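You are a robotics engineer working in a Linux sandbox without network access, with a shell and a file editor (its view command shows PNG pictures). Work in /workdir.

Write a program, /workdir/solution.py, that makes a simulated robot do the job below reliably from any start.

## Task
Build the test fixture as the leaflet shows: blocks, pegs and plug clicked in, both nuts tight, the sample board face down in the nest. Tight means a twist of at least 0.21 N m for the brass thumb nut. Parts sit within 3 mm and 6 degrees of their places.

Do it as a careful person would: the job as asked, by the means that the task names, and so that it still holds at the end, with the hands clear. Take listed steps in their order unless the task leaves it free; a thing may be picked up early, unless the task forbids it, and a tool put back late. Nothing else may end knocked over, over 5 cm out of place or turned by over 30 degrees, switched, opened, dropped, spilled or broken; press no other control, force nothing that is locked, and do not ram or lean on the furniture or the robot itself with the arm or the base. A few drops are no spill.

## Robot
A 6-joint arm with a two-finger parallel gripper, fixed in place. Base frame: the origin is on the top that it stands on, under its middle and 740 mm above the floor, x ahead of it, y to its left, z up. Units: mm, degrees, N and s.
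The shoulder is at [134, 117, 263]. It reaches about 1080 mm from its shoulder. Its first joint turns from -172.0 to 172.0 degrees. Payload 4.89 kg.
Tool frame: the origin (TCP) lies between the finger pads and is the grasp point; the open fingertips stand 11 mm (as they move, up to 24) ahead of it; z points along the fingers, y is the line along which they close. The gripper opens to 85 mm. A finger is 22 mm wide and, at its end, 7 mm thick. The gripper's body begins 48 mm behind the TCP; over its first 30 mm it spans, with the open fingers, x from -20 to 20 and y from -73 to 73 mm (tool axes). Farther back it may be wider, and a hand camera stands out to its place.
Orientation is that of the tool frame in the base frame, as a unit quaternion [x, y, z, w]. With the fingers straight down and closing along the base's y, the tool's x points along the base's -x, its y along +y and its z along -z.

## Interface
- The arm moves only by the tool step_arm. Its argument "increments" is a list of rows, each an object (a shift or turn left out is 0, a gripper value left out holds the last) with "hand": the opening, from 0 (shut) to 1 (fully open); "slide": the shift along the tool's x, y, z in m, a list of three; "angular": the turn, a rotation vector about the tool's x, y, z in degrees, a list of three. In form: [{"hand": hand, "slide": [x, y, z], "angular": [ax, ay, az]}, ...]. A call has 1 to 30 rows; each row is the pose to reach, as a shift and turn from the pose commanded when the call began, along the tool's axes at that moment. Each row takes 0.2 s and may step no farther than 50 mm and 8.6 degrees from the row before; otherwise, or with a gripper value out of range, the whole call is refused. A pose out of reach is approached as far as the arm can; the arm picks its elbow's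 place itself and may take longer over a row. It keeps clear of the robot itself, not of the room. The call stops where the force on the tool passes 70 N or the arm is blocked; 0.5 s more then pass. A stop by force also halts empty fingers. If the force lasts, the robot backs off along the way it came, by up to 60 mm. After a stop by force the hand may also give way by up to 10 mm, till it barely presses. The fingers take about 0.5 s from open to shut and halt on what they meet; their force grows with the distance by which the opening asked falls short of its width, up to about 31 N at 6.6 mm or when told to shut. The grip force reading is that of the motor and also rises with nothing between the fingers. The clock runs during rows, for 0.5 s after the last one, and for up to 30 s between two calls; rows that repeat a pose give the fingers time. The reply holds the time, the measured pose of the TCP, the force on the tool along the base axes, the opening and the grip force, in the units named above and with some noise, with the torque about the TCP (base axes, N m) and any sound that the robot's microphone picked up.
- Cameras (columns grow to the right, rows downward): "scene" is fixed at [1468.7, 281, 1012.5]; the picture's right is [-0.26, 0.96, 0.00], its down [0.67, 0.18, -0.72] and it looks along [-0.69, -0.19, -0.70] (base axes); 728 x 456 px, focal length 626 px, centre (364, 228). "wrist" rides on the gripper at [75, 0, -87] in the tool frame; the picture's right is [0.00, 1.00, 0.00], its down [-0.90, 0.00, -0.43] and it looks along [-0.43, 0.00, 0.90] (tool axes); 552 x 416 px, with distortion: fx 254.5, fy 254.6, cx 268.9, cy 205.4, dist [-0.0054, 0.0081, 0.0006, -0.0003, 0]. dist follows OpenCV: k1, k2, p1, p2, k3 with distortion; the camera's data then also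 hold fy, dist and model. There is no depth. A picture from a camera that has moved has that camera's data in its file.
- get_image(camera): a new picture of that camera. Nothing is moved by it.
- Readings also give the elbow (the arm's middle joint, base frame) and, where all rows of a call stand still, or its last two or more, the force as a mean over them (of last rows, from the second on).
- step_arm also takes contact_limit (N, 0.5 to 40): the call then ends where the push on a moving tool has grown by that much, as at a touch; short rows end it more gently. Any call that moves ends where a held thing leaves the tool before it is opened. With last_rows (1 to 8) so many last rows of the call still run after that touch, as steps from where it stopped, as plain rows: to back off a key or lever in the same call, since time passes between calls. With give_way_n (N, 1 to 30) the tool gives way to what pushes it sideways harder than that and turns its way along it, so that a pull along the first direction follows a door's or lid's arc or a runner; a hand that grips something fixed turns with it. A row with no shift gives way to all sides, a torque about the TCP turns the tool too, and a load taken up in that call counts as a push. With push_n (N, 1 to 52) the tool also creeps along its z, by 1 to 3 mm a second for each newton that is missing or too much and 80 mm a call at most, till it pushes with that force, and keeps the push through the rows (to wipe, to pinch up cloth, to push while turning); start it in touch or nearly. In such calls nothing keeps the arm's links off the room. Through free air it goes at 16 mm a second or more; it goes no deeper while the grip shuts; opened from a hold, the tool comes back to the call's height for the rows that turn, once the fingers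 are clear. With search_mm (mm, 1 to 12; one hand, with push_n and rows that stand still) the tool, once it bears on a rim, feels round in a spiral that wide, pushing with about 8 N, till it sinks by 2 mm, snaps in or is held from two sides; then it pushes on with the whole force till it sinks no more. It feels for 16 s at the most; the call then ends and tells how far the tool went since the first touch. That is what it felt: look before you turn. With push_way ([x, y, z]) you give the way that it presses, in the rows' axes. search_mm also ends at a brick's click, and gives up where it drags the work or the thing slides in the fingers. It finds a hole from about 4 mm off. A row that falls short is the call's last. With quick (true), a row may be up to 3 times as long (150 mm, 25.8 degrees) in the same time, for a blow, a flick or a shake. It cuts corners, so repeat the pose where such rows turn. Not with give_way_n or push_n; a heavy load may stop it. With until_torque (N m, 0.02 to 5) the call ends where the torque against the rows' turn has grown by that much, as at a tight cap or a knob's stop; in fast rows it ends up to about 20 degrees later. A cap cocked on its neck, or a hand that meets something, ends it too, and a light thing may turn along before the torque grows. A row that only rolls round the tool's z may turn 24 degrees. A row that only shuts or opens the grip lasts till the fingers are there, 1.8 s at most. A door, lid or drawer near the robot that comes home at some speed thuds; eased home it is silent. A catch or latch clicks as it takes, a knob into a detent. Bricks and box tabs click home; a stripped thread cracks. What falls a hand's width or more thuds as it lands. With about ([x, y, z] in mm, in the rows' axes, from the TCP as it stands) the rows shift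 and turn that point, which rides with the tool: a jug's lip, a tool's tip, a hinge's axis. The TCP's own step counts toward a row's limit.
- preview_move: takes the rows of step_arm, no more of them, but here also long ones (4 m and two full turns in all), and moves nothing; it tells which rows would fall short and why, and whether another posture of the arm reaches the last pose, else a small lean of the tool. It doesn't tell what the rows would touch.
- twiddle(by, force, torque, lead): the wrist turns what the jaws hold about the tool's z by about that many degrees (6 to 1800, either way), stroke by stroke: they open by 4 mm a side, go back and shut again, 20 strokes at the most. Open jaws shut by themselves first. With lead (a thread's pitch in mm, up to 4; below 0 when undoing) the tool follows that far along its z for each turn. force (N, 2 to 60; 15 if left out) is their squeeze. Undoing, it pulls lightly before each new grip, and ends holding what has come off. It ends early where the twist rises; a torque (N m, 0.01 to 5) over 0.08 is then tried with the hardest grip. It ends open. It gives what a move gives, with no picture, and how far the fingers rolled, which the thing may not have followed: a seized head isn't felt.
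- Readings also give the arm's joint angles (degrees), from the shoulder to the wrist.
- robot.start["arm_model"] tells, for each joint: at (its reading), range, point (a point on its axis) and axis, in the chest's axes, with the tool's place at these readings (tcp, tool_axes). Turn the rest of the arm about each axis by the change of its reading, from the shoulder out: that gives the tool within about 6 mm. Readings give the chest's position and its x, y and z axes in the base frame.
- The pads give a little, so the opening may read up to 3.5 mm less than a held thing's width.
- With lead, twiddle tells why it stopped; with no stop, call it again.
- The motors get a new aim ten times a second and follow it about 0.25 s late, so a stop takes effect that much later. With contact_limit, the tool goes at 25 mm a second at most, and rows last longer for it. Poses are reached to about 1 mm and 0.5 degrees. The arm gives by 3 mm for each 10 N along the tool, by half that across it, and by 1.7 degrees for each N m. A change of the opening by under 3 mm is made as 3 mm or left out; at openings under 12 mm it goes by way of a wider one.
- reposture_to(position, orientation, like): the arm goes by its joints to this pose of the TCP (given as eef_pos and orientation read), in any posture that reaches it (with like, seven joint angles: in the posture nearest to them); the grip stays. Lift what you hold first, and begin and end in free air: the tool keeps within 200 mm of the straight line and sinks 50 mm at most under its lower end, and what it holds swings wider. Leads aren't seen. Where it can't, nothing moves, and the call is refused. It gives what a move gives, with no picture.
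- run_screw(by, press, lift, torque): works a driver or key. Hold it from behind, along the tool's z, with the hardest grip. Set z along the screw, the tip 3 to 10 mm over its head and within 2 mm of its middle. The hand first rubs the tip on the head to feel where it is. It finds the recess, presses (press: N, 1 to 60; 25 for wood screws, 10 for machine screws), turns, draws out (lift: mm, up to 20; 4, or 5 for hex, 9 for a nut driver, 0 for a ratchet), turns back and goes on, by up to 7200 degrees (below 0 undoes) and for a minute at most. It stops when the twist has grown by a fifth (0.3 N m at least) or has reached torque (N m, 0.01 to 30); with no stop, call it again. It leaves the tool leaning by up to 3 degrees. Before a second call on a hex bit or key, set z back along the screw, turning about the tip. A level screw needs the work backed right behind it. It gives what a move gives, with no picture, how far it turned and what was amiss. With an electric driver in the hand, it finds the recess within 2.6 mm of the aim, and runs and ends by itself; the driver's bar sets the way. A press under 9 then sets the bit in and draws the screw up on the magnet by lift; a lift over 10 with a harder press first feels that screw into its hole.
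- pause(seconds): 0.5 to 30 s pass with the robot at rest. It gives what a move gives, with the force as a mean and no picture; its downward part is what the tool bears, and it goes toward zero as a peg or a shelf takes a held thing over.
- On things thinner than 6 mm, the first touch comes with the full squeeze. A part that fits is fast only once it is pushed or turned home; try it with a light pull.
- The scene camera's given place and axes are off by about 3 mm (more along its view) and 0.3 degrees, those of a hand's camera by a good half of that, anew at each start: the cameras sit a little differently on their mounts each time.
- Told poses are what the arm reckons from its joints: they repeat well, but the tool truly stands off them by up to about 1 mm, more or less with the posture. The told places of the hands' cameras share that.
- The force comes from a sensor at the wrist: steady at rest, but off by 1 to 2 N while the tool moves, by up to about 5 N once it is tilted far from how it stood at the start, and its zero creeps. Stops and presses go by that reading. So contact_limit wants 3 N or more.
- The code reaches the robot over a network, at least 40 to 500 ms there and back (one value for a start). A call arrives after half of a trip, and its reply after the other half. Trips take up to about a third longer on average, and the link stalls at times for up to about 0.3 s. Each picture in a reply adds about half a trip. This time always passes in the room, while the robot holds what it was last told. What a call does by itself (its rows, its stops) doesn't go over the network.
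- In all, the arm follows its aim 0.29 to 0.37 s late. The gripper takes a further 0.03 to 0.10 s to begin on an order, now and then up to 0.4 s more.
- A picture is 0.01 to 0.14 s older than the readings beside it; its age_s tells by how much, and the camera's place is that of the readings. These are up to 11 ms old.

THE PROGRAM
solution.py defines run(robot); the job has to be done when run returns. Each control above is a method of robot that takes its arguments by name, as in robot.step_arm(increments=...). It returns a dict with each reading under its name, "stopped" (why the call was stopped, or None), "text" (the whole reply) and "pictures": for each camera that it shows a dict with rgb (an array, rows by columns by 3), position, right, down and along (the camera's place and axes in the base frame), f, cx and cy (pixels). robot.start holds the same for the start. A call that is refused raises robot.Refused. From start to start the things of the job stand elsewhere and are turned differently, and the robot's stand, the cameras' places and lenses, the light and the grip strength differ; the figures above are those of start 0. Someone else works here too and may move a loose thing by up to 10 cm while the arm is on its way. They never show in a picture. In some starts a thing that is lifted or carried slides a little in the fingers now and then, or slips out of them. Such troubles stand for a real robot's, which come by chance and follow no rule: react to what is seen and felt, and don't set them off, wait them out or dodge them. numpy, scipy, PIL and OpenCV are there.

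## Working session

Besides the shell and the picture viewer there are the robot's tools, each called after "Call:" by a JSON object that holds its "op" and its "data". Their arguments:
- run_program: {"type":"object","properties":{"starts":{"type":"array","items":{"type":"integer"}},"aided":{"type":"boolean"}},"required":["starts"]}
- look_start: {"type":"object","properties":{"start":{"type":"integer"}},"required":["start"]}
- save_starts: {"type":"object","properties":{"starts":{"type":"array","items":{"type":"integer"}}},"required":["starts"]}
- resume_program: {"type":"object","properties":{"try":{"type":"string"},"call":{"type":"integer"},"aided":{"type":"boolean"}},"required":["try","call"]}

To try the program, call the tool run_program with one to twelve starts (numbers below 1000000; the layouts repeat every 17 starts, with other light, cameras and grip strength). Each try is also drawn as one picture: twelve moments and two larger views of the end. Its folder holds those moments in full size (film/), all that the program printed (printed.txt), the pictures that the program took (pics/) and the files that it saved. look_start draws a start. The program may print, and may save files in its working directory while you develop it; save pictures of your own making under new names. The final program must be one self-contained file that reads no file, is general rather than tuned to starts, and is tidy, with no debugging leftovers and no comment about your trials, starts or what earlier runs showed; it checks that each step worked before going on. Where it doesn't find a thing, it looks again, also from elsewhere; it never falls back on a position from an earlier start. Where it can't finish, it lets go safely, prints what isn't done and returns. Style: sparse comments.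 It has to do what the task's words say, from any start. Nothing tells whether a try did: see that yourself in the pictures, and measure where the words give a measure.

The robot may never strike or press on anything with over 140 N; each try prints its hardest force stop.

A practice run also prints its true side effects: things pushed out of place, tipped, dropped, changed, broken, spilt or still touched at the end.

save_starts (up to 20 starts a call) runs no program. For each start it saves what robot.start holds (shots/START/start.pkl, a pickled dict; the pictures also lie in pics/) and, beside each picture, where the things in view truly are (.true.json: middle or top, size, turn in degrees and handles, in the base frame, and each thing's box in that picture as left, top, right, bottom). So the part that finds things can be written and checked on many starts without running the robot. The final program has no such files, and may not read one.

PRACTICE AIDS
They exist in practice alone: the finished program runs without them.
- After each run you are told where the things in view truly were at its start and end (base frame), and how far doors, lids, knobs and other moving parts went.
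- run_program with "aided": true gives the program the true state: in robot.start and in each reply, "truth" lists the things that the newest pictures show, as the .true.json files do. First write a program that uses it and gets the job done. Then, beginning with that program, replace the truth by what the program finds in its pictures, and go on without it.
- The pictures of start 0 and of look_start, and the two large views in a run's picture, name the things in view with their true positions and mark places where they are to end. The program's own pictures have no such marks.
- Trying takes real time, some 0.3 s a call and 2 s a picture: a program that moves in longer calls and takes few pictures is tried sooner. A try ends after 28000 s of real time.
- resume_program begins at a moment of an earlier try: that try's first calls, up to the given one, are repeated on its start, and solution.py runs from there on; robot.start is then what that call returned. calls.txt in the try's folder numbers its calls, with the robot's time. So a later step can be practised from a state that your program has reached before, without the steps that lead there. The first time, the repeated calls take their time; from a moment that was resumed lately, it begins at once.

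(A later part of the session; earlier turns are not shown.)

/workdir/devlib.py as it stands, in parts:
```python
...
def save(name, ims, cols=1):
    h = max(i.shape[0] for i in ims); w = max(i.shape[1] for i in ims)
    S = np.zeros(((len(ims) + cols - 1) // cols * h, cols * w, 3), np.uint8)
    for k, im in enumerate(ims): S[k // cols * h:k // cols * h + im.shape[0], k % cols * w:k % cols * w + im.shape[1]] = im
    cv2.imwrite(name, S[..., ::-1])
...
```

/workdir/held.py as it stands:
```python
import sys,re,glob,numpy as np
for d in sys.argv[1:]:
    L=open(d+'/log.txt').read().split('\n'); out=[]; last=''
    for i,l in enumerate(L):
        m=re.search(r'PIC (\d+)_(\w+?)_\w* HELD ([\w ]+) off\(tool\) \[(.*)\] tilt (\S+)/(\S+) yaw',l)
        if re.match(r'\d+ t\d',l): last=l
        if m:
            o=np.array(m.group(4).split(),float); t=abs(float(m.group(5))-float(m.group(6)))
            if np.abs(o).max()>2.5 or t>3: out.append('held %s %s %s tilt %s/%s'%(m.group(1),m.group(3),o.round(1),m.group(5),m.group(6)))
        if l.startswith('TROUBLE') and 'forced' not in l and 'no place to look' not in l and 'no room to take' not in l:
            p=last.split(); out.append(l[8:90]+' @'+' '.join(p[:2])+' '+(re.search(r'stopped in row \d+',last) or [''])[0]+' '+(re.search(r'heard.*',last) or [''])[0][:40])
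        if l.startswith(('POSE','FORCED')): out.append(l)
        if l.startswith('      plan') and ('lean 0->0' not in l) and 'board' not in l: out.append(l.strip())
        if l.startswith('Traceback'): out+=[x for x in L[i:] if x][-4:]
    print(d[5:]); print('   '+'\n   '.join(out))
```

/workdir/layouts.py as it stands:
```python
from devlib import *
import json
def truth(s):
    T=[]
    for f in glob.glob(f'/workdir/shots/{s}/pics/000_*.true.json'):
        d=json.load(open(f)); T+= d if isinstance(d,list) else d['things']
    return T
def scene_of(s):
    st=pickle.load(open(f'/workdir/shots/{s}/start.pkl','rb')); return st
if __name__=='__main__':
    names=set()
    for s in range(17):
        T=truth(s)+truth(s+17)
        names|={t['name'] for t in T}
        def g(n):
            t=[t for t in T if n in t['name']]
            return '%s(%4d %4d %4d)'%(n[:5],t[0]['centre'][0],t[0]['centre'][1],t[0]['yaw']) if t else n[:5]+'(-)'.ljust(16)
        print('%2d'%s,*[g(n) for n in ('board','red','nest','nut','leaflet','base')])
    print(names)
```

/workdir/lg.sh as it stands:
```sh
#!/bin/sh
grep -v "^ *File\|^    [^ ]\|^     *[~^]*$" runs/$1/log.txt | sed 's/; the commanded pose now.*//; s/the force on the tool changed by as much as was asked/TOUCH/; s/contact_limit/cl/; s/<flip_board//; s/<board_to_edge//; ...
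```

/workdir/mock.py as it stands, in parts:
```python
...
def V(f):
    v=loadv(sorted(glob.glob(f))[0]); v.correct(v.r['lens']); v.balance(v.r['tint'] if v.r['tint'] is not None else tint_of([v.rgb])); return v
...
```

```bash
cd /workdir; python held.py runs/028_start0 runs/028_start3 | cut -c1-130;  python held.py runs/028_start1 runs/028_start5 | cut -c1-130 | awk '/^028/{n=0} /cannot be found/{n++} n<1' 
```

```text
028_start0
   FORCED DROP spring 2
   POSE spring 3 q2.12 [723. 162.  20.] tilt 90 err [-0.8  0.2  0.5] true tilt 90 4s
   plan spring 2 203 w15 cost -1.0 lean 30->60 goal tilt 0  0.7s
   held 027 spring 2 [ 1.3  0.7 -1. ] tilt 179/0
   POSE spring 3 q2.75 [ 478. -100.   11.] tilt 0 err [-0.8  1.   0. ] true tilt 180 4s
   held 032 spring 2 [0.6 0.7 0.2] tilt 180/0
   FORCED DROP spring 4
   POSE spring 3 q2.07 [781. 231.  20.] tilt 90 err [-0.5 -0.   0.5] true tilt 90 4s
   plan spring 4 203 w15 cost -1.0 lean 30->60 goal tilt 0  0.3s
   POSE spring 3 q2.76 [ 245. -121.   11.] tilt 0 err [0.5 0.7 0. ] true tilt 0 4s
   plan spring 4 84 w16 cost 16.0 lean 16->16 goal tilt 0  0.1s
   FORCED DROP plate
   POSE plate 3 q2.35 [646. 338.  16.] tilt 0 err [-0.7 -0.1  0. ] true tilt 0 13s
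   held 054 plate [-0.6 -0.6  6.5] tilt 1/0
   FORCED DROP nut 1
   POSE nut 3 q2.98 [844. 226.  20.] tilt 0 err [-0.9 -0.6 -0.5] true tilt 0 9s
   FORCED nothing: turned 2198 twist 0.39
   FORCED nothing: turned 2303 twist 0.26
   FORCED DROP peg 2
   POSE peg 3 q1.79 [791. 242.  20.] tilt 90 err [0.2 0.  0. ] true tilt 90 7s
   plan peg 2 136 w14 cost -1.0 lean 50->40 goal tilt 0  1.9s
   POSE peg 3 q1.95 [628. 259.  12.] tilt 0 err [-0.6 -0.   0. ] true tilt 0 8s
   FORCED DROP peg 4
   POSE peg 3 q2.00 [800. 183.  20.] tilt 90 err [-0.6  0.4  0. ] true tilt 90 7s
   plan peg 4 136 w14 cost -1.0 lean 50->40 goal tilt 0  1.9s
   POSE peg 3 q2.00 [627. 259.  12.] tilt 0 err [-0.8 -0.6  0. ] true tilt 0 5s
   Lost ('it left the fingers',) travel<carry<click_in @542 t1474 stopped in row 11 heard: thud; stopped in row 11: the held
   POSE plug 3 q2.53 [466. -55.  21.] tilt 0 None 36s
   plan plug 1344 w16 cost -5.0 lean 10->10 goal tilt 0  1.4s
   POSE plug 3 q2.75 [ 479. -101.   21.] tilt 0 None 38s
   FORCED DROP plug
   POSE plug 3 q2.31 [437. -92.   8.] tilt 90 None 34s
   plan plug 380 w34 cost -3.0 lean 10->10 goal tilt 90  1.7s
   POSE plug 3 q2.52 [634. 337.   8.] tilt 90 None 30s
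   plan plug 60 w34 cost -3.0 lean 40->50 goal tilt 0  0.2s
   POSE plug 3 q2.74 [ 480. -101.   21.] tilt 0 None 19s
028_start3
   FORCED DROP red
   POSE red 3 q2.12 [ 335. -211.   25.] tilt 59 err [0.5 0.  0.3] true tilt 64 13s
   plan red 306 w44 cost -5.0 lean 29->30 goal tilt 0  1.1s
   held 017 red [-0.3  0.3  0.3] tilt 6/0
   POSE red 3 q2.66 [650.  69.  17.] tilt 0 err [0.7 0.3 0. ] true tilt 0 14s
   FORCED DROP spring 2
   POSE spring 3 q2.27 [744. 209.  20.] tilt 90 err [0.5 0.2 0.5] true tilt 90 3s
   plan spring 2 203 w15 cost -1.0 lean 30->60 goal tilt 0  1.7s
   held 037 spring 2 [ 0.5  0.1 -0.4] tilt 180/1
   POSE spring 3 q2.80 [651.  70.  11.] tilt 0 err [  1.4   0.5 -31. ] true tilt 180 3s
   held 042 spring 2 [-1.6 -0.3 -0.7] tilt 180/0
   FORCED DROP spring 4
   POSE spring 3 q2.33 [775. 264.  19.] tilt 116 err [ 0.5 -0.1  0.3] true tilt 65 4s
   FORCED DROP peg 4
   POSE peg 3 q1.74 [807. 269.  20.] tilt 90 err [ 0.6 -0.1  0. ] true tilt 90 4s
   POSE peg 3 q1.95 [ 481. -101.    7.] tilt 90 err [1.2 0.1 0. ] true tilt 90 6s
   plan peg 4 27 w14 cost -1.0 lean 60->30 goal tilt 0  0.2s
   POSE peg 3 q2.16 [644. 204.  12.] tilt 0 err [0.6 0.1 0. ] true tilt 0 5s
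   POSE spring 3 q2.43 [776. 264.  19.] tilt 117 err [0.6 0.2 0.3] true tilt 65 4s
   plan spring 4 337 w15 cost -1.0 lean 11->20 goal tilt 90  1.5s
   held 072 spring 4 [-0.3 -0.5 -0.8] tilt 94/90
   POSE spring 3 q2.61 [481. -99.   8.] tilt 90 err [ 1.1 -0.3  0.5] true tilt 90 3s
   plan spring 4 14 w15 cost 1.0 lean 30->60 goal tilt 0 tucked 1.0s
   held 077 spring 4 [ 0.4 -0.2 -0.6] tilt 7/0
   POSE spring 3 q2.79 [650.  69.  11.] tilt 0 err [1.3 0.4 0. ] true tilt 0 4s
   FORCED DROP plate
   POSE plate 3 q2.39 [616. 416.  16.] tilt 0 err [0.7 1.1 0. ] true tilt 0 14s
   FORCED DROP nut 1
   POSE nut 3 q2.94 [844. 294.  20.] tilt 0 err [ 1.2  0.1 -0.5] true tilt 0 8s
   FORCED nothing: turned 2203 twist 0.40
   FORCED DROP nut 2
   POSE nut 3 q2.90 [805. 319.  20.] tilt 0 err [ 1.5  0.7 -0.5] true tilt 0 13s
   FORCED nothing: turned 2190 twist 0.50
   FORCED DROP plug
   POSE plug 3 q2.60 [ 391. -183.   27.] tilt 0 None 37s
   FORCED DROP board
   POSE board 3 q2.38 [551. -13.   5.] tilt 175 err [0.6 0.8 0.1] true tilt 174 27s
028_start1
   FORCED DROP red
   POSE red 3 q1.92 [ 382. -753.   20.] tilt 90 err [ 1. -3.  0.] true tilt 90 13s
   held 016 red [ 3.3 -0.6  0.1] tilt 90/90
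   POSE red 3 q2.16 [ 458. -639.    6.] tilt 90 err [0.2 1.2 0. ] true tilt 90 18s
   POSE red 3 q2.28 [ 459. -732.    6.] tilt 90 err [0.4 0.5 0. ] true tilt 90 11s
   plan red 20 w44 cost -2.3 lean 60->30 goal tilt 0  0.2s
   POSE red 3 q2.62 [ 460. -641.   17.] tilt 0 err [0.3 0.5 0. ] true tilt 0 10s
   FORCED DROP yellow
   POSE yellow 3 q2.04 [ 360. -709.   20.] tilt 90 err [0.  1.3 0. ] true tilt 90 10s
   POSE yellow 3 q2.21 [ 461. -641.    6.] tilt 90 err [0.1 0.6 0. ] true tilt 90 9s
   plan yellow 20 w44 cost 3.0 lean 30->60 goal tilt 0  0.4s
   POSE yellow 3 q2.63 [ 461. -401.   17.] tilt 0 err [0.6 0.7 0. ] true tilt 0 10s
   FORCED DROP coupler
   POSE coupler 3 q1.54 [ 383. -810.   30.] tilt 90 err [0.4 0.1 0. ] true tilt 90 14s
   plan coupler 636 w20 cost -5.0 lean 20->20 goal tilt 90  0.8s
   POSE coupler 3 q1.87 [ 460. -731.   16.] tilt 90 err [0.4 0.6 0. ] true tilt 90 12s
   plan coupler 123 w20 cost -5.0 lean 30->60 goal tilt 0  0.2s
   POSE coupler 3 q1.90 [ 461. -401.   12.] tilt 0 err [ 0.2  1.  -0.5] true tilt 0 12s
   FORCED DROP spring 1
   POSE spring 3 q2.05 [ 432. -337.   20.] tilt 90 err [0.  1.  0.5] true tilt 90 4s
   plan spring 1 203 w15 cost -1.0 lean 30->60 goal tilt 0  1.1s
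   POSE spring 3 q2.87 [ 460. -401.   11.] tilt 0 err [0.1 0.6 0. ] true tilt 0 4s
   FORCED DROP spring 3
   POSE spring 3 q2.35 [ 483. -222.   20.] tilt 90 err [0.1 1.1 0.5] true tilt 90 4s
   POSE peg 3 q2.13 [ 460. -403.   12.] tilt 0 err [-0.1  0.4  0. ] true tilt 0 5s
   POSE spring 3 q2.33 [ 483. -222.   20.] tilt 90 err [-0.   0.7  0.5] true tilt 90 7s
   FORCED DROP peg 3
   POSE peg 3 q-0.70 [ 545. -383.   12.] tilt 178 err [ 53.8 -55.4  -5.8] true tilt 0 5s
   POSE peg 3 q-0.55 [ 545. -323.   13.] tilt 178 err [54.2  5.3 -5.3] true tilt 0 6s
   POSE peg 3 q-0.57 [ 545. -365.   13.] tilt 178 err [ 54.2 -37.4  -5. ] true tilt 0 5s
   POSE peg 3 q1.26 [ 285. -176.   16.] tilt 60 err [-205.4  113.2   -1.5] true tilt 0 6s
   Trouble ('the peg 3 could not be fitted',) make_room @445 t1338  
   POSE spring 3 q2.33 [ 483. -222.   20.] tilt 90 err [-0.   0.8  0.5] true tilt 90 8s
   POSE spring 3 q2.33 [ 483. -222.   20.] tilt 90 err [0.1 1.  0.5] true tilt 90 4s
   plan spring 3 203 w15 cost 1.0 lean 40->50 goal tilt 0  3.0s
   held 125 spring 3 [-0.4  0.   0.3] tilt 180/0
   POSE spring 3 q2.77 [ 459. -731.   11.] tilt 0 err [ -0.    0.7 -31. ] true tilt 180 13s
   held 130 spring 3 [-0.9 -0.2  0.3] tilt 180/0
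   FORCED DROP spring 4
   POSE spring 3 q2.41 [ 455. -206.   20.] tilt 90 None 6s
   plan spring 4 203 w15 cost 1.0 lean 40->50 goal tilt 0  3.0s
   POSE spring 3 q2.76 [ 460. -732.   11.] tilt 0 None 7s
   FORCED nothing: turned 2301 twist 0.20
   FORCED DROP nut 2
   POSE nut 3 q2.83 [ 381. -138.    8.] tilt 180 err [-0.   0.3 -0.5] true tilt 180 12s
   plan nut 2 10 w28 cost 3.0 lean 50->40 goal tilt 90  1.4s
   POSE nut 3 q2.21 [ 461. -646.   14.] tilt 90 err [ 0.8  1.1 -0.2] true tilt 90 12s
   plan nut 2 46 w28 cost -3.0 lean 30->60 goal tilt 0  0.4s
   POSE nut 3 q3.33 [ 333. -132.    8.] tilt 0 err [ 0.5  0.4 -0.5] true tilt 0 11s
   FORCED nothing: turned 2307 twist 0.34
   plan peg 3 249 w14 cost -5.0 lean 31->50 goal tilt 0  0.3s
   Lost ('the peg 3 is not where it was',) fetch<regrasp @818 t2303  
   Trouble ('out of reach',) travel<look<look_round<locate @832 t2346  
   POSE peg 3 q-0.79 [ 119. -220.    2.] tilt 171 err [-164.9  290.1  -68.9] true tilt 0 7s
   POSE peg 3 q-0.95 [175. -94.  -1.] tilt 178 err [-285.5  308.5  -12.8] true tilt 0 7s
   POSE peg 3 q-0.15 [ 270. -685.   10.] tilt 178 err [ -14.  -175.   -60.8] true tilt 0 9s
   POSE peg 3 q-0.66 [ 504. -278.   16.] tilt 178 err [ 43.9 125.4   3.8] true tilt 0 8s
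   POSE peg 3 q-0.50 [ 502. -346.    9.] tilt 178 err [42.3 57.4 -2.7] true tilt 0 9s
   POSE peg 3 q-0.66 [ 489. -289.   10.] tilt 178 err [ 28.7 113.6  -2.4] true tilt 0 8s
028_start5
   FORCED DROP board
   POSE board 3 q1.83 [234. -96.  19.] tilt 0 err [-0.1  1.2  0.2] true tilt 0 13s
   Lost ('the board is not at the edge',) flip_board @60 t180  
   POSE board 3 q1.82 [443.  92.  39.] tilt 0 err [-0.4  1.2  0.2] true tilt 0 20s
   FORCED DROP spring 4
   POSE spring 3 q2.05 [754. 207.  20.] tilt 90 err [-0.1  0.8  0.5] true tilt 90 4s
   plan spring 4 203 w15 cost -1.0 lean 30->60 goal tilt 0  1.9s
   held 047 spring 4 [ 1.   0.1 -0.7] tilt 180/0
   POSE spring 3 q2.77 [541. -35.  11.] tilt 0 err [-0.5  0.6  0. ] true tilt 180 3s
   held 052 spring 4 [-1.2 -0.3  0. ] tilt 180/0
   FORCED nothing: turned 2307 twist 0.24
   FORCED DROP nut 2
   POSE nut 3 q2.89 [784. 223.  20.] tilt 0 err [ 0.   0.5 -0.5] true tilt 0 10s
   FORCED nothing: turned 2318 twist 0.13
   FORCED DROP peg 2
   POSE peg 3 q-0.42 [670. -30.  13.] tilt 180 err [ -84.5 -162.1   -5.3] true tilt 0 5s
   POSE peg 3 q-0.14 [741.  42.  12.] tilt 178 err [-12.9 -90.4  -6.4] true tilt 0 8s
   POSE peg 3 q-0.20 [767.  67.  12.] tilt 178 err [ 12.8 -64.8  -5.7] true tilt 0 6s
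   POSE peg 3 q-0.25 [706.   6.  12.] tilt 178 err [ -48.3 -126.1   -5.6] true tilt 0 5s
   POSE peg 2 q-0.83 [  15. -255.    8.] tilt 178 err [-391.4 -329.1  -63. ] true tilt 0 3s
   POSE peg 2 q0.51 [  20. -321.   -3.] tilt 89 err [-385.8 -395.2  -73.7] true tilt 0 4s
   Trouble ('no free way',) travel<look<look_round<locate @529 t1301  
   POSE peg 2 q-0.91 [  18. -242.   11.] tilt 176 err [-388.1 -315.5  -59.9] true tilt 0 5s
```

```bash
cd /workdir && ./lg.sh 028_start5 175 | sed -n '/^4[6-9] /,/^62 /p' | grep -v "^ *match" | head -40; cat > t19.py <<'E'
from mock import *
fs=sorted(glob.glob('runs/028_start5/01[0-5]_*.pkl')); print(fs)
for f in fs: print([(t['centre'],t['yaw'],t['tilt']) for t in V(f).truth if 'sample board' in t['name']])
save('v/a.png',[V(f).rgb for f in fs],3)
E
python t19.py
```

```text
46 t144 travel<fetch 28  [259.2,-75.8,78.4] F [1.0,-0.2,-0.1] tq [0.04,0.12,-0.09] o 67.5 g 0.0 
47 t146 travel<fetch 6  [262.2,-71.5,69.7] F [1.2,-0.4,-0.4] tq [0.04,0.16,-0.14] o 68.0 g 0.1 
48 PIC 012_fetch_ 
      fit fit_flat<confirm<fetch [ 0.27  0.4  -0.12] 0.80
      climb confirm<fetch board q2.15 [ 0.1 -0.   0.   0.   0.  -0.3]
49 t147 take<fetch 2  [240.2,-90.0,46.1] F [1.8,0.1,-0.1] tq [0.03,0.2,-0.11] o 67.5 g 0.0 
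50 t150 settle<take<fetch 4 {'cl': 8} [221.6,-106.3,24.7] F [1.8,-0.1,-0.6] tq [0.02,0.25,-0.14] o 67.5 g 0.0 
51 t152 grasp<take<fetch 3  [221.7,-106.2,24.8] F [2.0,-0.1,-0.1] tq [0.02,0.26,-0.16] o 56.1 g 25.8 
52 t155 fetch 9  [221.1,-106.0,94.4] F [1.5,0.1,-1.3] tq [-0.04,0.25,-0.12] o 56.1 g 25.3 
53 t160 travel<carry<set_down 19  [509.9,14.8,75.1] F [-0.7,-0.7,-0.1] tq [0.22,-0.05,0.15] o 56.1 g 25.8 
54 PIC 013_set_down_board HELD board off(tool) [ 0.7  -0.1   0.18] tilt 0/0 yaw 45.0/135
55 t162 set_down 4 {'cl': 6} [510.1,15.0,55.1] F [-0.6,-0.6,-0.4] tq [0.17,-0.04,0.15] o 56.1 g 25.6 
56 t164 set_down 10 {'cl': 4} [510.5,14.5,45.8] F [0.2,-0.5,0.3] tq [0.17,-0.04,0.13] o 56.1 g 25.9 stopped in row 8: TOUCH
57 t165 so<let_go<set_down 1  [510.5,14.5,45.8] F [-0.4,-0.6,0.0] tq [0.19,-0.03,0.12] o 66.0 g 0.1 
58 t167 back_off<let_go<set_down 6  [471.8,52.1,91.0] F [-0.2,-0.8,-0.4] tq [0.18,-0.05,0.1] o 66.0 g 0.1 
59 t174 travel 28  [536.4,2.7,138.3] F [1.8,0.9,-0.5] tq [-0.17,0.29,0.08] o 68.9 g 0.1 
60 t180 travel 22  [554.8,-32.1,48.8] F [5.1,-0.2,0.2] tq [-0.2,0.25,0.5] o 68.9 g 0.1 
61 PIC 014_flip_board_ 
      fit fit_flat<confirm [ 1.56 -6.09 -0.02] 0.26
      climb confirm board q-0.82 [-0.2 -4.6  0.   0.   0.  -0.4]
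TROUBLE Lost ('the board is not at the edge',) flip_board
62 t182 back_off<recover 6  [588.3,-66.9,61.4] F [5.0,0.1,-0.9] tq [-0.12,0.35,0.47] o 68.9 g 0.1 
['runs/028_start5/010_look_.pkl', 'runs/028_start5/011_look_.pkl', 'runs/028_start5/012_fetch_.pkl', 'runs/028_start5/013_set_down_board.pkl', 'runs/028_start5/014_flip_board_.pkl', 'runs/028_start5/015_look_.pkl']
[([234.0, -97.0, 19.0], -50.0, 0)]
[([234.0, -97.0, 19.0], -50.0, 0)]
[([234.0, -97.0, 19.0], -50.0, 0)]
[([499.0, 26.0, 70.0], 45.0, 0)]
[([443.0, 91.0, 39.0], 65.0, 0)]
[([443.0, 91.0, 39.0], 65.0, 0)]
```

View /workdir/v/a.png

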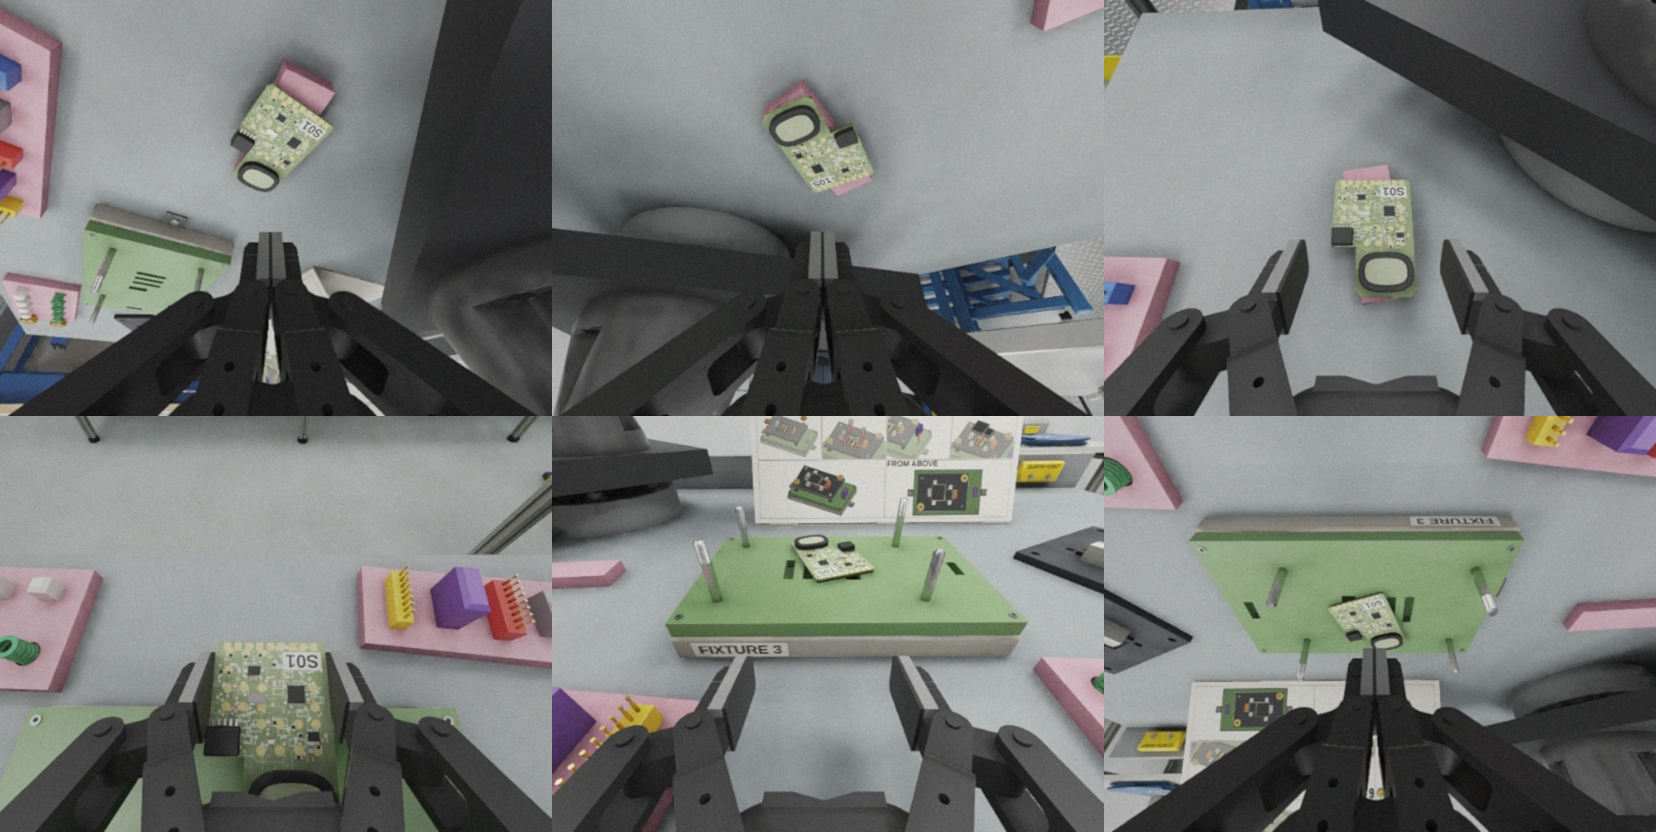

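```bash
cd /workdir && wc -l src/*.py && cat mk.sh && cat src/a_geometry.py
```

```text
   336 src/a_geometry.py
   131 src/b_arm.py
   262 src/c_eye.py
    97 src/d_find.py
   169 src/d_pose.py
   229 src/e_bench.py
    51 src/ex1.py
    13 src/ex10.py
    64 src/ex11.py
    33 src/ex12.py
    15 src/ex13.py
    32 src/ex14.py
    25 src/ex15.py
    28 src/ex2.py
    37 src/ex3.py
    36 src/ex4.py
    29 src/ex5.py
    26 src/ex6.py
    23 src/ex7.py
    21 src/ex8.py
    37 src/ex9.py
   186 src/f_hand.py
   322 src/g_job.py
   159 src/lib0.py
   113 src/z_dev.py
  2474 total
#!/bin/sh
cd /workdir; cat src/[a-y]_*.py > solution.py; [ "$1" = final ] || cat src/z_dev.py >> solution.py; python -m pyflakes solution.py 2>/dev/null | grep -v redefinition; python -c "import ast;ast.parse(open('solution.py').read())"
"""Builds the test fixture: blocks, springs, nest plate, nuts, pegs, plug and sample board."""
from contextlib import suppress
from functools import lru_cache
from itertools import islice, product

import cv2
import numpy as np
from numpy.linalg import inv, norm
from scipy.optimize import least_squares
from scipy.spatial.transform import Rotation


class Trouble(Exception):
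    """A step did not work out."""


class Lost(Trouble):
    """A part has left the fingers, or is not where it was."""


class Cramped(Trouble):
    """A part cannot be taken as it lies."""


class Stuck(Trouble):
    """Trying again would not help."""


# ---------------------------------------------------------------- poses (4 x 4, mm, degrees)

def shift(x=0.0, y=0.0, z=0.0):
    pose = np.eye(4)
    pose[:3, 3] = x, y, z
    return pose


def turn(axis, degrees):
    i, j = {'x': (1, 2), 'y': (2, 0), 'z': (0, 1)}[axis]
    c, s = np.cos(np.radians(degrees)), np.sin(np.radians(degrees))
    pose = np.eye(4)
    pose[i, i], pose[i, j], pose[j, i], pose[j, j] = c, -s, s, c
    return pose


def nudge(six):
    pose = shift(*six[:3])
    pose[:3, :3] = Rotation.from_rotvec(six[3:6], degrees=True).as_matrix()
    return pose


def between(a, b):
    step = inv(a) @ b
    return np.r_[step[:3, 3], Rotation.from_matrix(step[:3, :3]).as_rotvec(degrees=True)]


def flat(x, y, yaw, z=0.0):
    return shift(x, y, z) @ turn('z', yaw)


def raised(pose, dz):
    return shift(z=dz) @ pose


def rotation(pose):
    return shift(*-pose[:3, 3]) @ pose


def apply(pose, points):
    return np.asarray(points, float) @ pose[:3, :3].T + pose[:3, 3]


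def yaw_of(pose):
    return np.degrees(np.arctan2(pose[1, 0], pose[0, 0]))


def wrap(degrees, period=360):
    return (degrees + period / 2) % period - period / 2


def slant(a, b):
    """The angle between the ways that are up for a thing in two poses."""
    return np.degrees(np.arccos(np.clip(a[2, :3] @ b[2, :3], -1, 1)))


def apart(a, b):
    return norm(a[:2, 3] - b[:2, 3])


def straight(a, b, step, twist):
    move = between(a, b)
    n = int(np.ceil(max(norm(move[:3]) / step, norm(move[3:]) / twist, 1e-6)))
    return [a @ nudge(move * k / n) for k in range(1, n + 1)]


DOWN = turn('y', 180)


# ---------------------------------------------------------------- the arm and its hand

SHOULDER = np.array([60.0, 0.0, 263.0])
UPPER, FORE, SIDE, WRIST, TOOL = 425.0, 392.0, 134.0, 100.0, 242.0
JOINT_RANGE = np.array([[-165, -85, 6, -61, -160, -172], [165, 105, 157, 262, 160, 172]])
LENS = shift(75, 0, -87) @ turn('y', -25.5)


def forward(q):
    """The tool's pose and the arm's corner points for the six joint angles."""
    waist = shift(*SHOULDER) @ turn('z', q[0])
    upper = waist @ turn('y', q[1])
    fore = upper @ shift(z=UPPER) @ turn('y', q[2])
    wrist = fore @ shift(0, SIDE, FORE) @ turn('y', -q[3])
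    tool = wrist @ shift(x=WRIST) @ turn('x', 90 - q[4]) @ DOWN @ turn('z', q[5]) @ shift(z=TOOL)
    corners = [apply(upper, [0, SIDE, 0]), apply(fore, [0, SIDE, 0]), fore[:3, 3],
               apply(fore, [0, 0, FORE]), wrist[:3, 3], apply(wrist, [WRIST, 0, 0])]
    return tool, np.array(corners)


def inverse(pose, tucked=False):
    """The joint angles for a tool pose, elbow up; None where there are none.

    A tucked wrist points back at the robot, which lets the hand come nearer to the stand.
    """
    centre = apply(pose, [0, 0, -TOOL]) - SHOULDER
    radius = norm(centre[:2])
    if radius < SIDE + 5:
        return None
    waist = np.degrees(np.arctan2(centre[1], centre[0]) - np.arcsin(SIDE / radius))
    local = turn('z', -waist) @ pose
    z, side = local[:3, 2], -1 if tucked else 1
    swing = side * np.degrees(np.arccos(np.clip(z[1], -1, 1)))
    pitch = np.degrees(np.arctan2(-side * z[0], -side * z[2]))
    roll = yaw_of(inv(turn('y', pitch) @ turn('x', 90 - swing) @ DOWN) @ local)
    x, _, h = apply(turn('z', -waist), centre) - WRIST * turn('y', pitch)[:3, 0]
    cosine = (x * x + h * h - UPPER ** 2 - FORE ** 2) / (2 * UPPER * FORE)
    if abs(cosine) > 1:
        return None
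    elbow = np.arccos(cosine)
    lift = np.degrees(np.arctan2(x, h) - np.arctan2(FORE * np.sin(elbow), UPPER + FORE * cosine))
    elbow = np.degrees(elbow)
    return np.array([waist, lift, elbow, (lift + elbow - pitch + 76) % 360 - 76, swing, roll])


def in_range(q):
    return q is not None and (JOINT_RANGE[0] <= q).all() and (q <= JOINT_RANGE[1]).all() and abs(q[4]) > 20


def tip_ahead(opening):
    """How far the fingertips stand ahead of the TCP."""
    return np.sqrt(57.15 ** 2 - (opening / 2 - 5.5) ** 2) - 32.8


def finger_boxes(opening):
    """Each as two opposite corners in the tool frame; the two fingertips come first."""
    y, z = opening / 2, tip_ahead(opening)
    one = [((-11, y, z - 20), (11, y + 7.5, z)), ((-11, y, z - 38), (11, y + 15, z - 20)),
           ((-15, y + 4, z - 62), (15, y + 32, z - 38)), ((-20, 8, -92), (20, max(y + 32, 64), z - 62))]
    return [np.array(box) * (1, side, 1) for box in one for side in (1, -1)]


def skin(box, spacing):
    low, high = np.min(box, axis=0), np.max(box, axis=0)
    axes = [np.linspace(a, b, int(np.ceil((b - a) / spacing)) + 1) for a, b in zip(low, high)]
    points = np.array(list(product(*axes)))
    return points[((points == low) | (points == high)).any(axis=1)]


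def balls(points, radius):
    return np.c_[points, np.full(len(points), radius)]


@lru_cache(maxsize=None)
def hand_balls(opening):
    """The hand as balls (x, y, z, radius) whose radii include a safety margin."""
    fingers = finger_boxes(opening)
    boxes = [(box, 5, 0.0) for box in fingers[:2]] + [(box, 7, 1.0) for box in fingers[2:4]]
    boxes += [(box, 9, 2.5) for box in fingers[4:]]
    boxes += [(((-20, -30, -80), (20, 30, -48)), 10, 2.5), (((-50, -22, -122), (-30, 22, -78)), 10, 3.0),
              (((58, -22, -110), (90, 22, -74)), 10, 4.0)]
    axis = [(0, 0, z) for z in range(-260, -95, 15)]
    return np.vstack([balls(skin(box, gap), radius) for box, gap, radius in boxes] + [balls(axis, 46)])


def arm_balls(q):
    """The links; the last 18 balls are the wrist."""
    corners = forward(q)[1]
    return np.vstack([balls(np.linspace(*corners[k:k + 2], 9), radius) for k, radius in enumerate((62, 70, 58, 56, 54))])


def housing_balls(waist):
    """The shoulder's housing, which stands out to the arm's left."""
    angle = np.radians(np.arange(0, 360, 30))
    cap = np.c_[42 * np.cos(angle), np.full(12, 185), 42 * np.sin(angle)]
    frame = shift(*SHOULDER) @ turn('z', waist)
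    return np.vstack([balls(apply(frame, cap), 28), balls(apply(frame, [(0, y, 0) for y in range(0, 135, 22)]), 66)])


# ---------------------------------------------------------------- the kit

def prism(lx, ly, z0, z1, x=0.0, y=0.0, round_=False):
    return x, y, z0, z1, lx, ly, round_


def disc(diameter, z0, z1, x=0.0, y=0.0):
    return prism(diameter, diameter, z0, z1, x, y, True)


BASE_TOP, TRAY_TOP, PLATE_THICK, SPRING_HIGH, TONGUE = 34.0, 14.0, 10.0, 22.0, 8.0
NEST_X = -17.5
THREADED = ((-97.5, -50.0), (62.5, 50.0))
PLAIN = ((-97.5, 50.0), (62.5, -50.0))
SLOTS = {'red': (-46.5, 0, 8.5, 36.5), 'yellow': (-29.5, 0, 8.5, 36.5), 'blue': (-12.5, 0, 8.5, 36.5),
         'coupler': (10.5, -8, 12.6, 24.6), 'plug': (106.5, 0, 8.5, 24.5)}
SOCKETS = ((-30, 36), (-30, -36), (30, 19), (30, -36))
BLOCK = [prism(12, 44, 0, 14), prism(8, 36, -8, 0), prism(3, 38, 14, 26)]
SHAPES = {
    'stand': [prism(298, 376, 0, 113, 5, -35), disc(176, 0, 345, 60, 0)],
    'column': [disc(60, 0, 1500, -90, -160)],
    'table': [prism(4000, 4000, -200, 0)],
    'base': [prism(250, 155, 0, BASE_TOP), prism(28, 26, 0, 8, -138), prism(28, 26, 0, 8, 138)]
            + [disc(8, BASE_TOP, 82, *at) for at in THREADED] + [disc(8, BASE_TOP, 75, *at) for at in PLAIN],
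    'plate': [prism(190, 130, 0, 10), prism(14, 30, 10, 32, -50, 0), prism(14, 30, 10, 32, 50, -7),
              prism(8, 56, 10, 15, -40, 0)],
    'leaflet': [prism(426, 306, -8, 2, 0, 150)],
    'block tray': [prism(200, 70, 0, TRAY_TOP)],
    'spring tray': [prism(220, 100, 0, 13)],
    'rest': [prism(110, 42, 0, TRAY_TOP)],
    'red': BLOCK, 'yellow': BLOCK, 'blue': BLOCK,
    'coupler': [prism(20, 32, 0, 14), prism(12, 24, -8, 0), disc(16, 14, 17)],
    'plug': [prism(16, 34, 0, 31), prism(8, 24, -8, 0), prism(12, 30, 31, 34)],
    'peg': [prism(14, 14, 0, 13), prism(8, 8, -8, 0), prism(11, 11, 13, 16)],
    'spring': [disc(15, 0, SPRING_HIGH)],
    'nut': [disc(27.5, 5, 15), disc(15, 0, 5)],
    'board': [prism(51.3, 56, -2, 2, -16.35, 0), prism(32.7, 39, -2, 2, 25.65, 8.5),
              prism(25, 36, 2, 7, 26.5, 8.5), prism(12, 16, 2, 8.5, 3.7, -20.3)],
}
POCKETS = {
    'block tray': {name: (38 * k - 76, 0, 14) for k, name in enumerate(('blue', 'coupler', 'red', 'plug', 'yellow'))},
    'spring tray': {**{f'spring {k + 1}': (40 * k - 85, 25, 8) for k in range(4)},
                    **{f'peg {k + 1}': (40 * k - 85, -25, 14) for k in range(4)},
                    'nut 1': (82.5, -25, 13), 'nut 2': (82.5, 25, 13)},
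}
FIXED = ('stand', 'column', 'table')
SUPPORTS = ('base', 'plate', 'block tray', 'spring tray', 'rest')
EASEL = shift(z=7) @ turn('x', 60)
FACE_DOWN = shift(z=6.4) @ turn('y', -5.2) @ turn('x', 181.6)


def kind_of(name):
    return name.rstrip(' 0123456789')


def part_points(kind, spacing=8):
    return np.vstack([skin(((x - lx / 2, y - ly / 2, z0), (x + lx / 2, y + ly / 2, z1)), spacing)
                      for x, y, z0, z1, lx, ly, _ in SHAPES[kind]])


def middle_of(kind):
    points = part_points(kind)
    return (points.min(axis=0) + points.max(axis=0)) / 2


def solids_of(things):
    """The prisms of things given as {name: pose}: their inverse poses, half sizes and corner radii."""
    rows = [(inv(pose @ shift(x, y, (z0 + z1) / 2)), (lx / 2, ly / 2, (z1 - z0) / 2), lx / 2 * round_)
            for name, pose in things.items() for x, y, z0, z1, lx, ly, round_ in SHAPES[kind_of(name)]]
    return [np.array(column) for column in zip(*rows)]


def distances(points, frames, half, corner):
    """The signed distance of each point from each solid."""
    out = np.abs(points @ frames[:, :3, :3].transpose(0, 2, 1) + frames[:, None, :3, 3]) - half[:, None]
    side, top = out[..., :2] + corner[:, None, None], out[..., 2]
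    side = norm(np.maximum(side, 0), axis=2) + np.minimum(side.max(axis=2), 0) - corner[:, None]
    return np.hypot(np.maximum(side, 0), np.maximum(top, 0)) + np.minimum(np.maximum(side, top), 0)


def least_gap(solids, spheres):
    """The least distance between the spheres and the solids, up to 40 mm."""
    middle = spheres[:, :3].mean(axis=0)
    reach = (norm(spheres[:, :3] - middle, axis=1) + spheres[:, 3]).max()
    near = distances(middle[None], *solids)[:, 0] < reach + 40
    if not near.any():
        return 40.0
    return min(40.0, (distances(spheres[:, :3], *(column[near] for column in solids)) - spheres[:, 3]).min())


class Room:
    """Where the things are, and how near the arm comes to them."""

    def __init__(self):
        self.at = {name: np.eye(4) for name in FIXED}

    def solids(self, without=()):
        return solids_of({name: pose for name, pose in self.at.items() if name not in without})

    def floors(self, point):
        """The heights of the level tops at or next to a point."""
        return [0.0] + [self.at[name][2, 3] + SHAPES[name][0][3] for name in SUPPORTS
                        if name in self.at and not self.off([name], 12)(point)]

    def off(self, names, margin=0):
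        """A test for points that do not lie over the named things."""
        def test(points):
            free = True
            for name in names:
                if name in self.at:
                    x, y, _, _, lx, ly, _ = SHAPES[kind_of(name)][0]
                    local = apply(inv(self.at[name]), points)
                    free &= (np.abs(local[..., :2] - (x, y)) > (lx / 2 + margin, ly / 2 + margin)).any(axis=-1)
            return free & np.ones(points.shape[:-1], bool)
        return test

    def clearance(self, poses, opening, load=None, without=(), tucked=False):
        """The least gap of hand, load and arm over the tool poses; very negative if one is out of reach."""
        joints = [inverse(pose, tucked) for pose in poses]
        if not all(in_range(q) for q in joints):
            return -1000.0
        for_hand, for_arm = self.solids(without), self.solids((*without, 'stand'))
        hand = hand_balls(round(opening))
        if load is not None:
            hand = np.vstack([hand, load])
        least = 40.0
        for pose, q in zip(poses, joints):
            placed = np.c_[apply(pose, hand[:, :3]), hand[:, 3]]
            arm = arm_balls(q)
            body = np.vstack([housing_balls(q[0]), arm[:-18]])
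            own = norm(placed[::4, None, :3] - body[:, :3], axis=2) - placed[::4, 3:] - body[:, 3]
            least = min(least, least_gap(for_hand, placed), least_gap(for_arm, arm[1:]), own.min() + (-9 if tucked else 14))
            if least < -10:
                break
        return least


def shoulder_gap(leaflet, waists=range(-170, 171, 5)):
    """How near the shoulder's housing comes to the leaflet at these angles of the first joint."""
    return least_gap(solids_of({'leaflet': leaflet}), np.vstack([housing_balls(waist) for waist in waists]))
```

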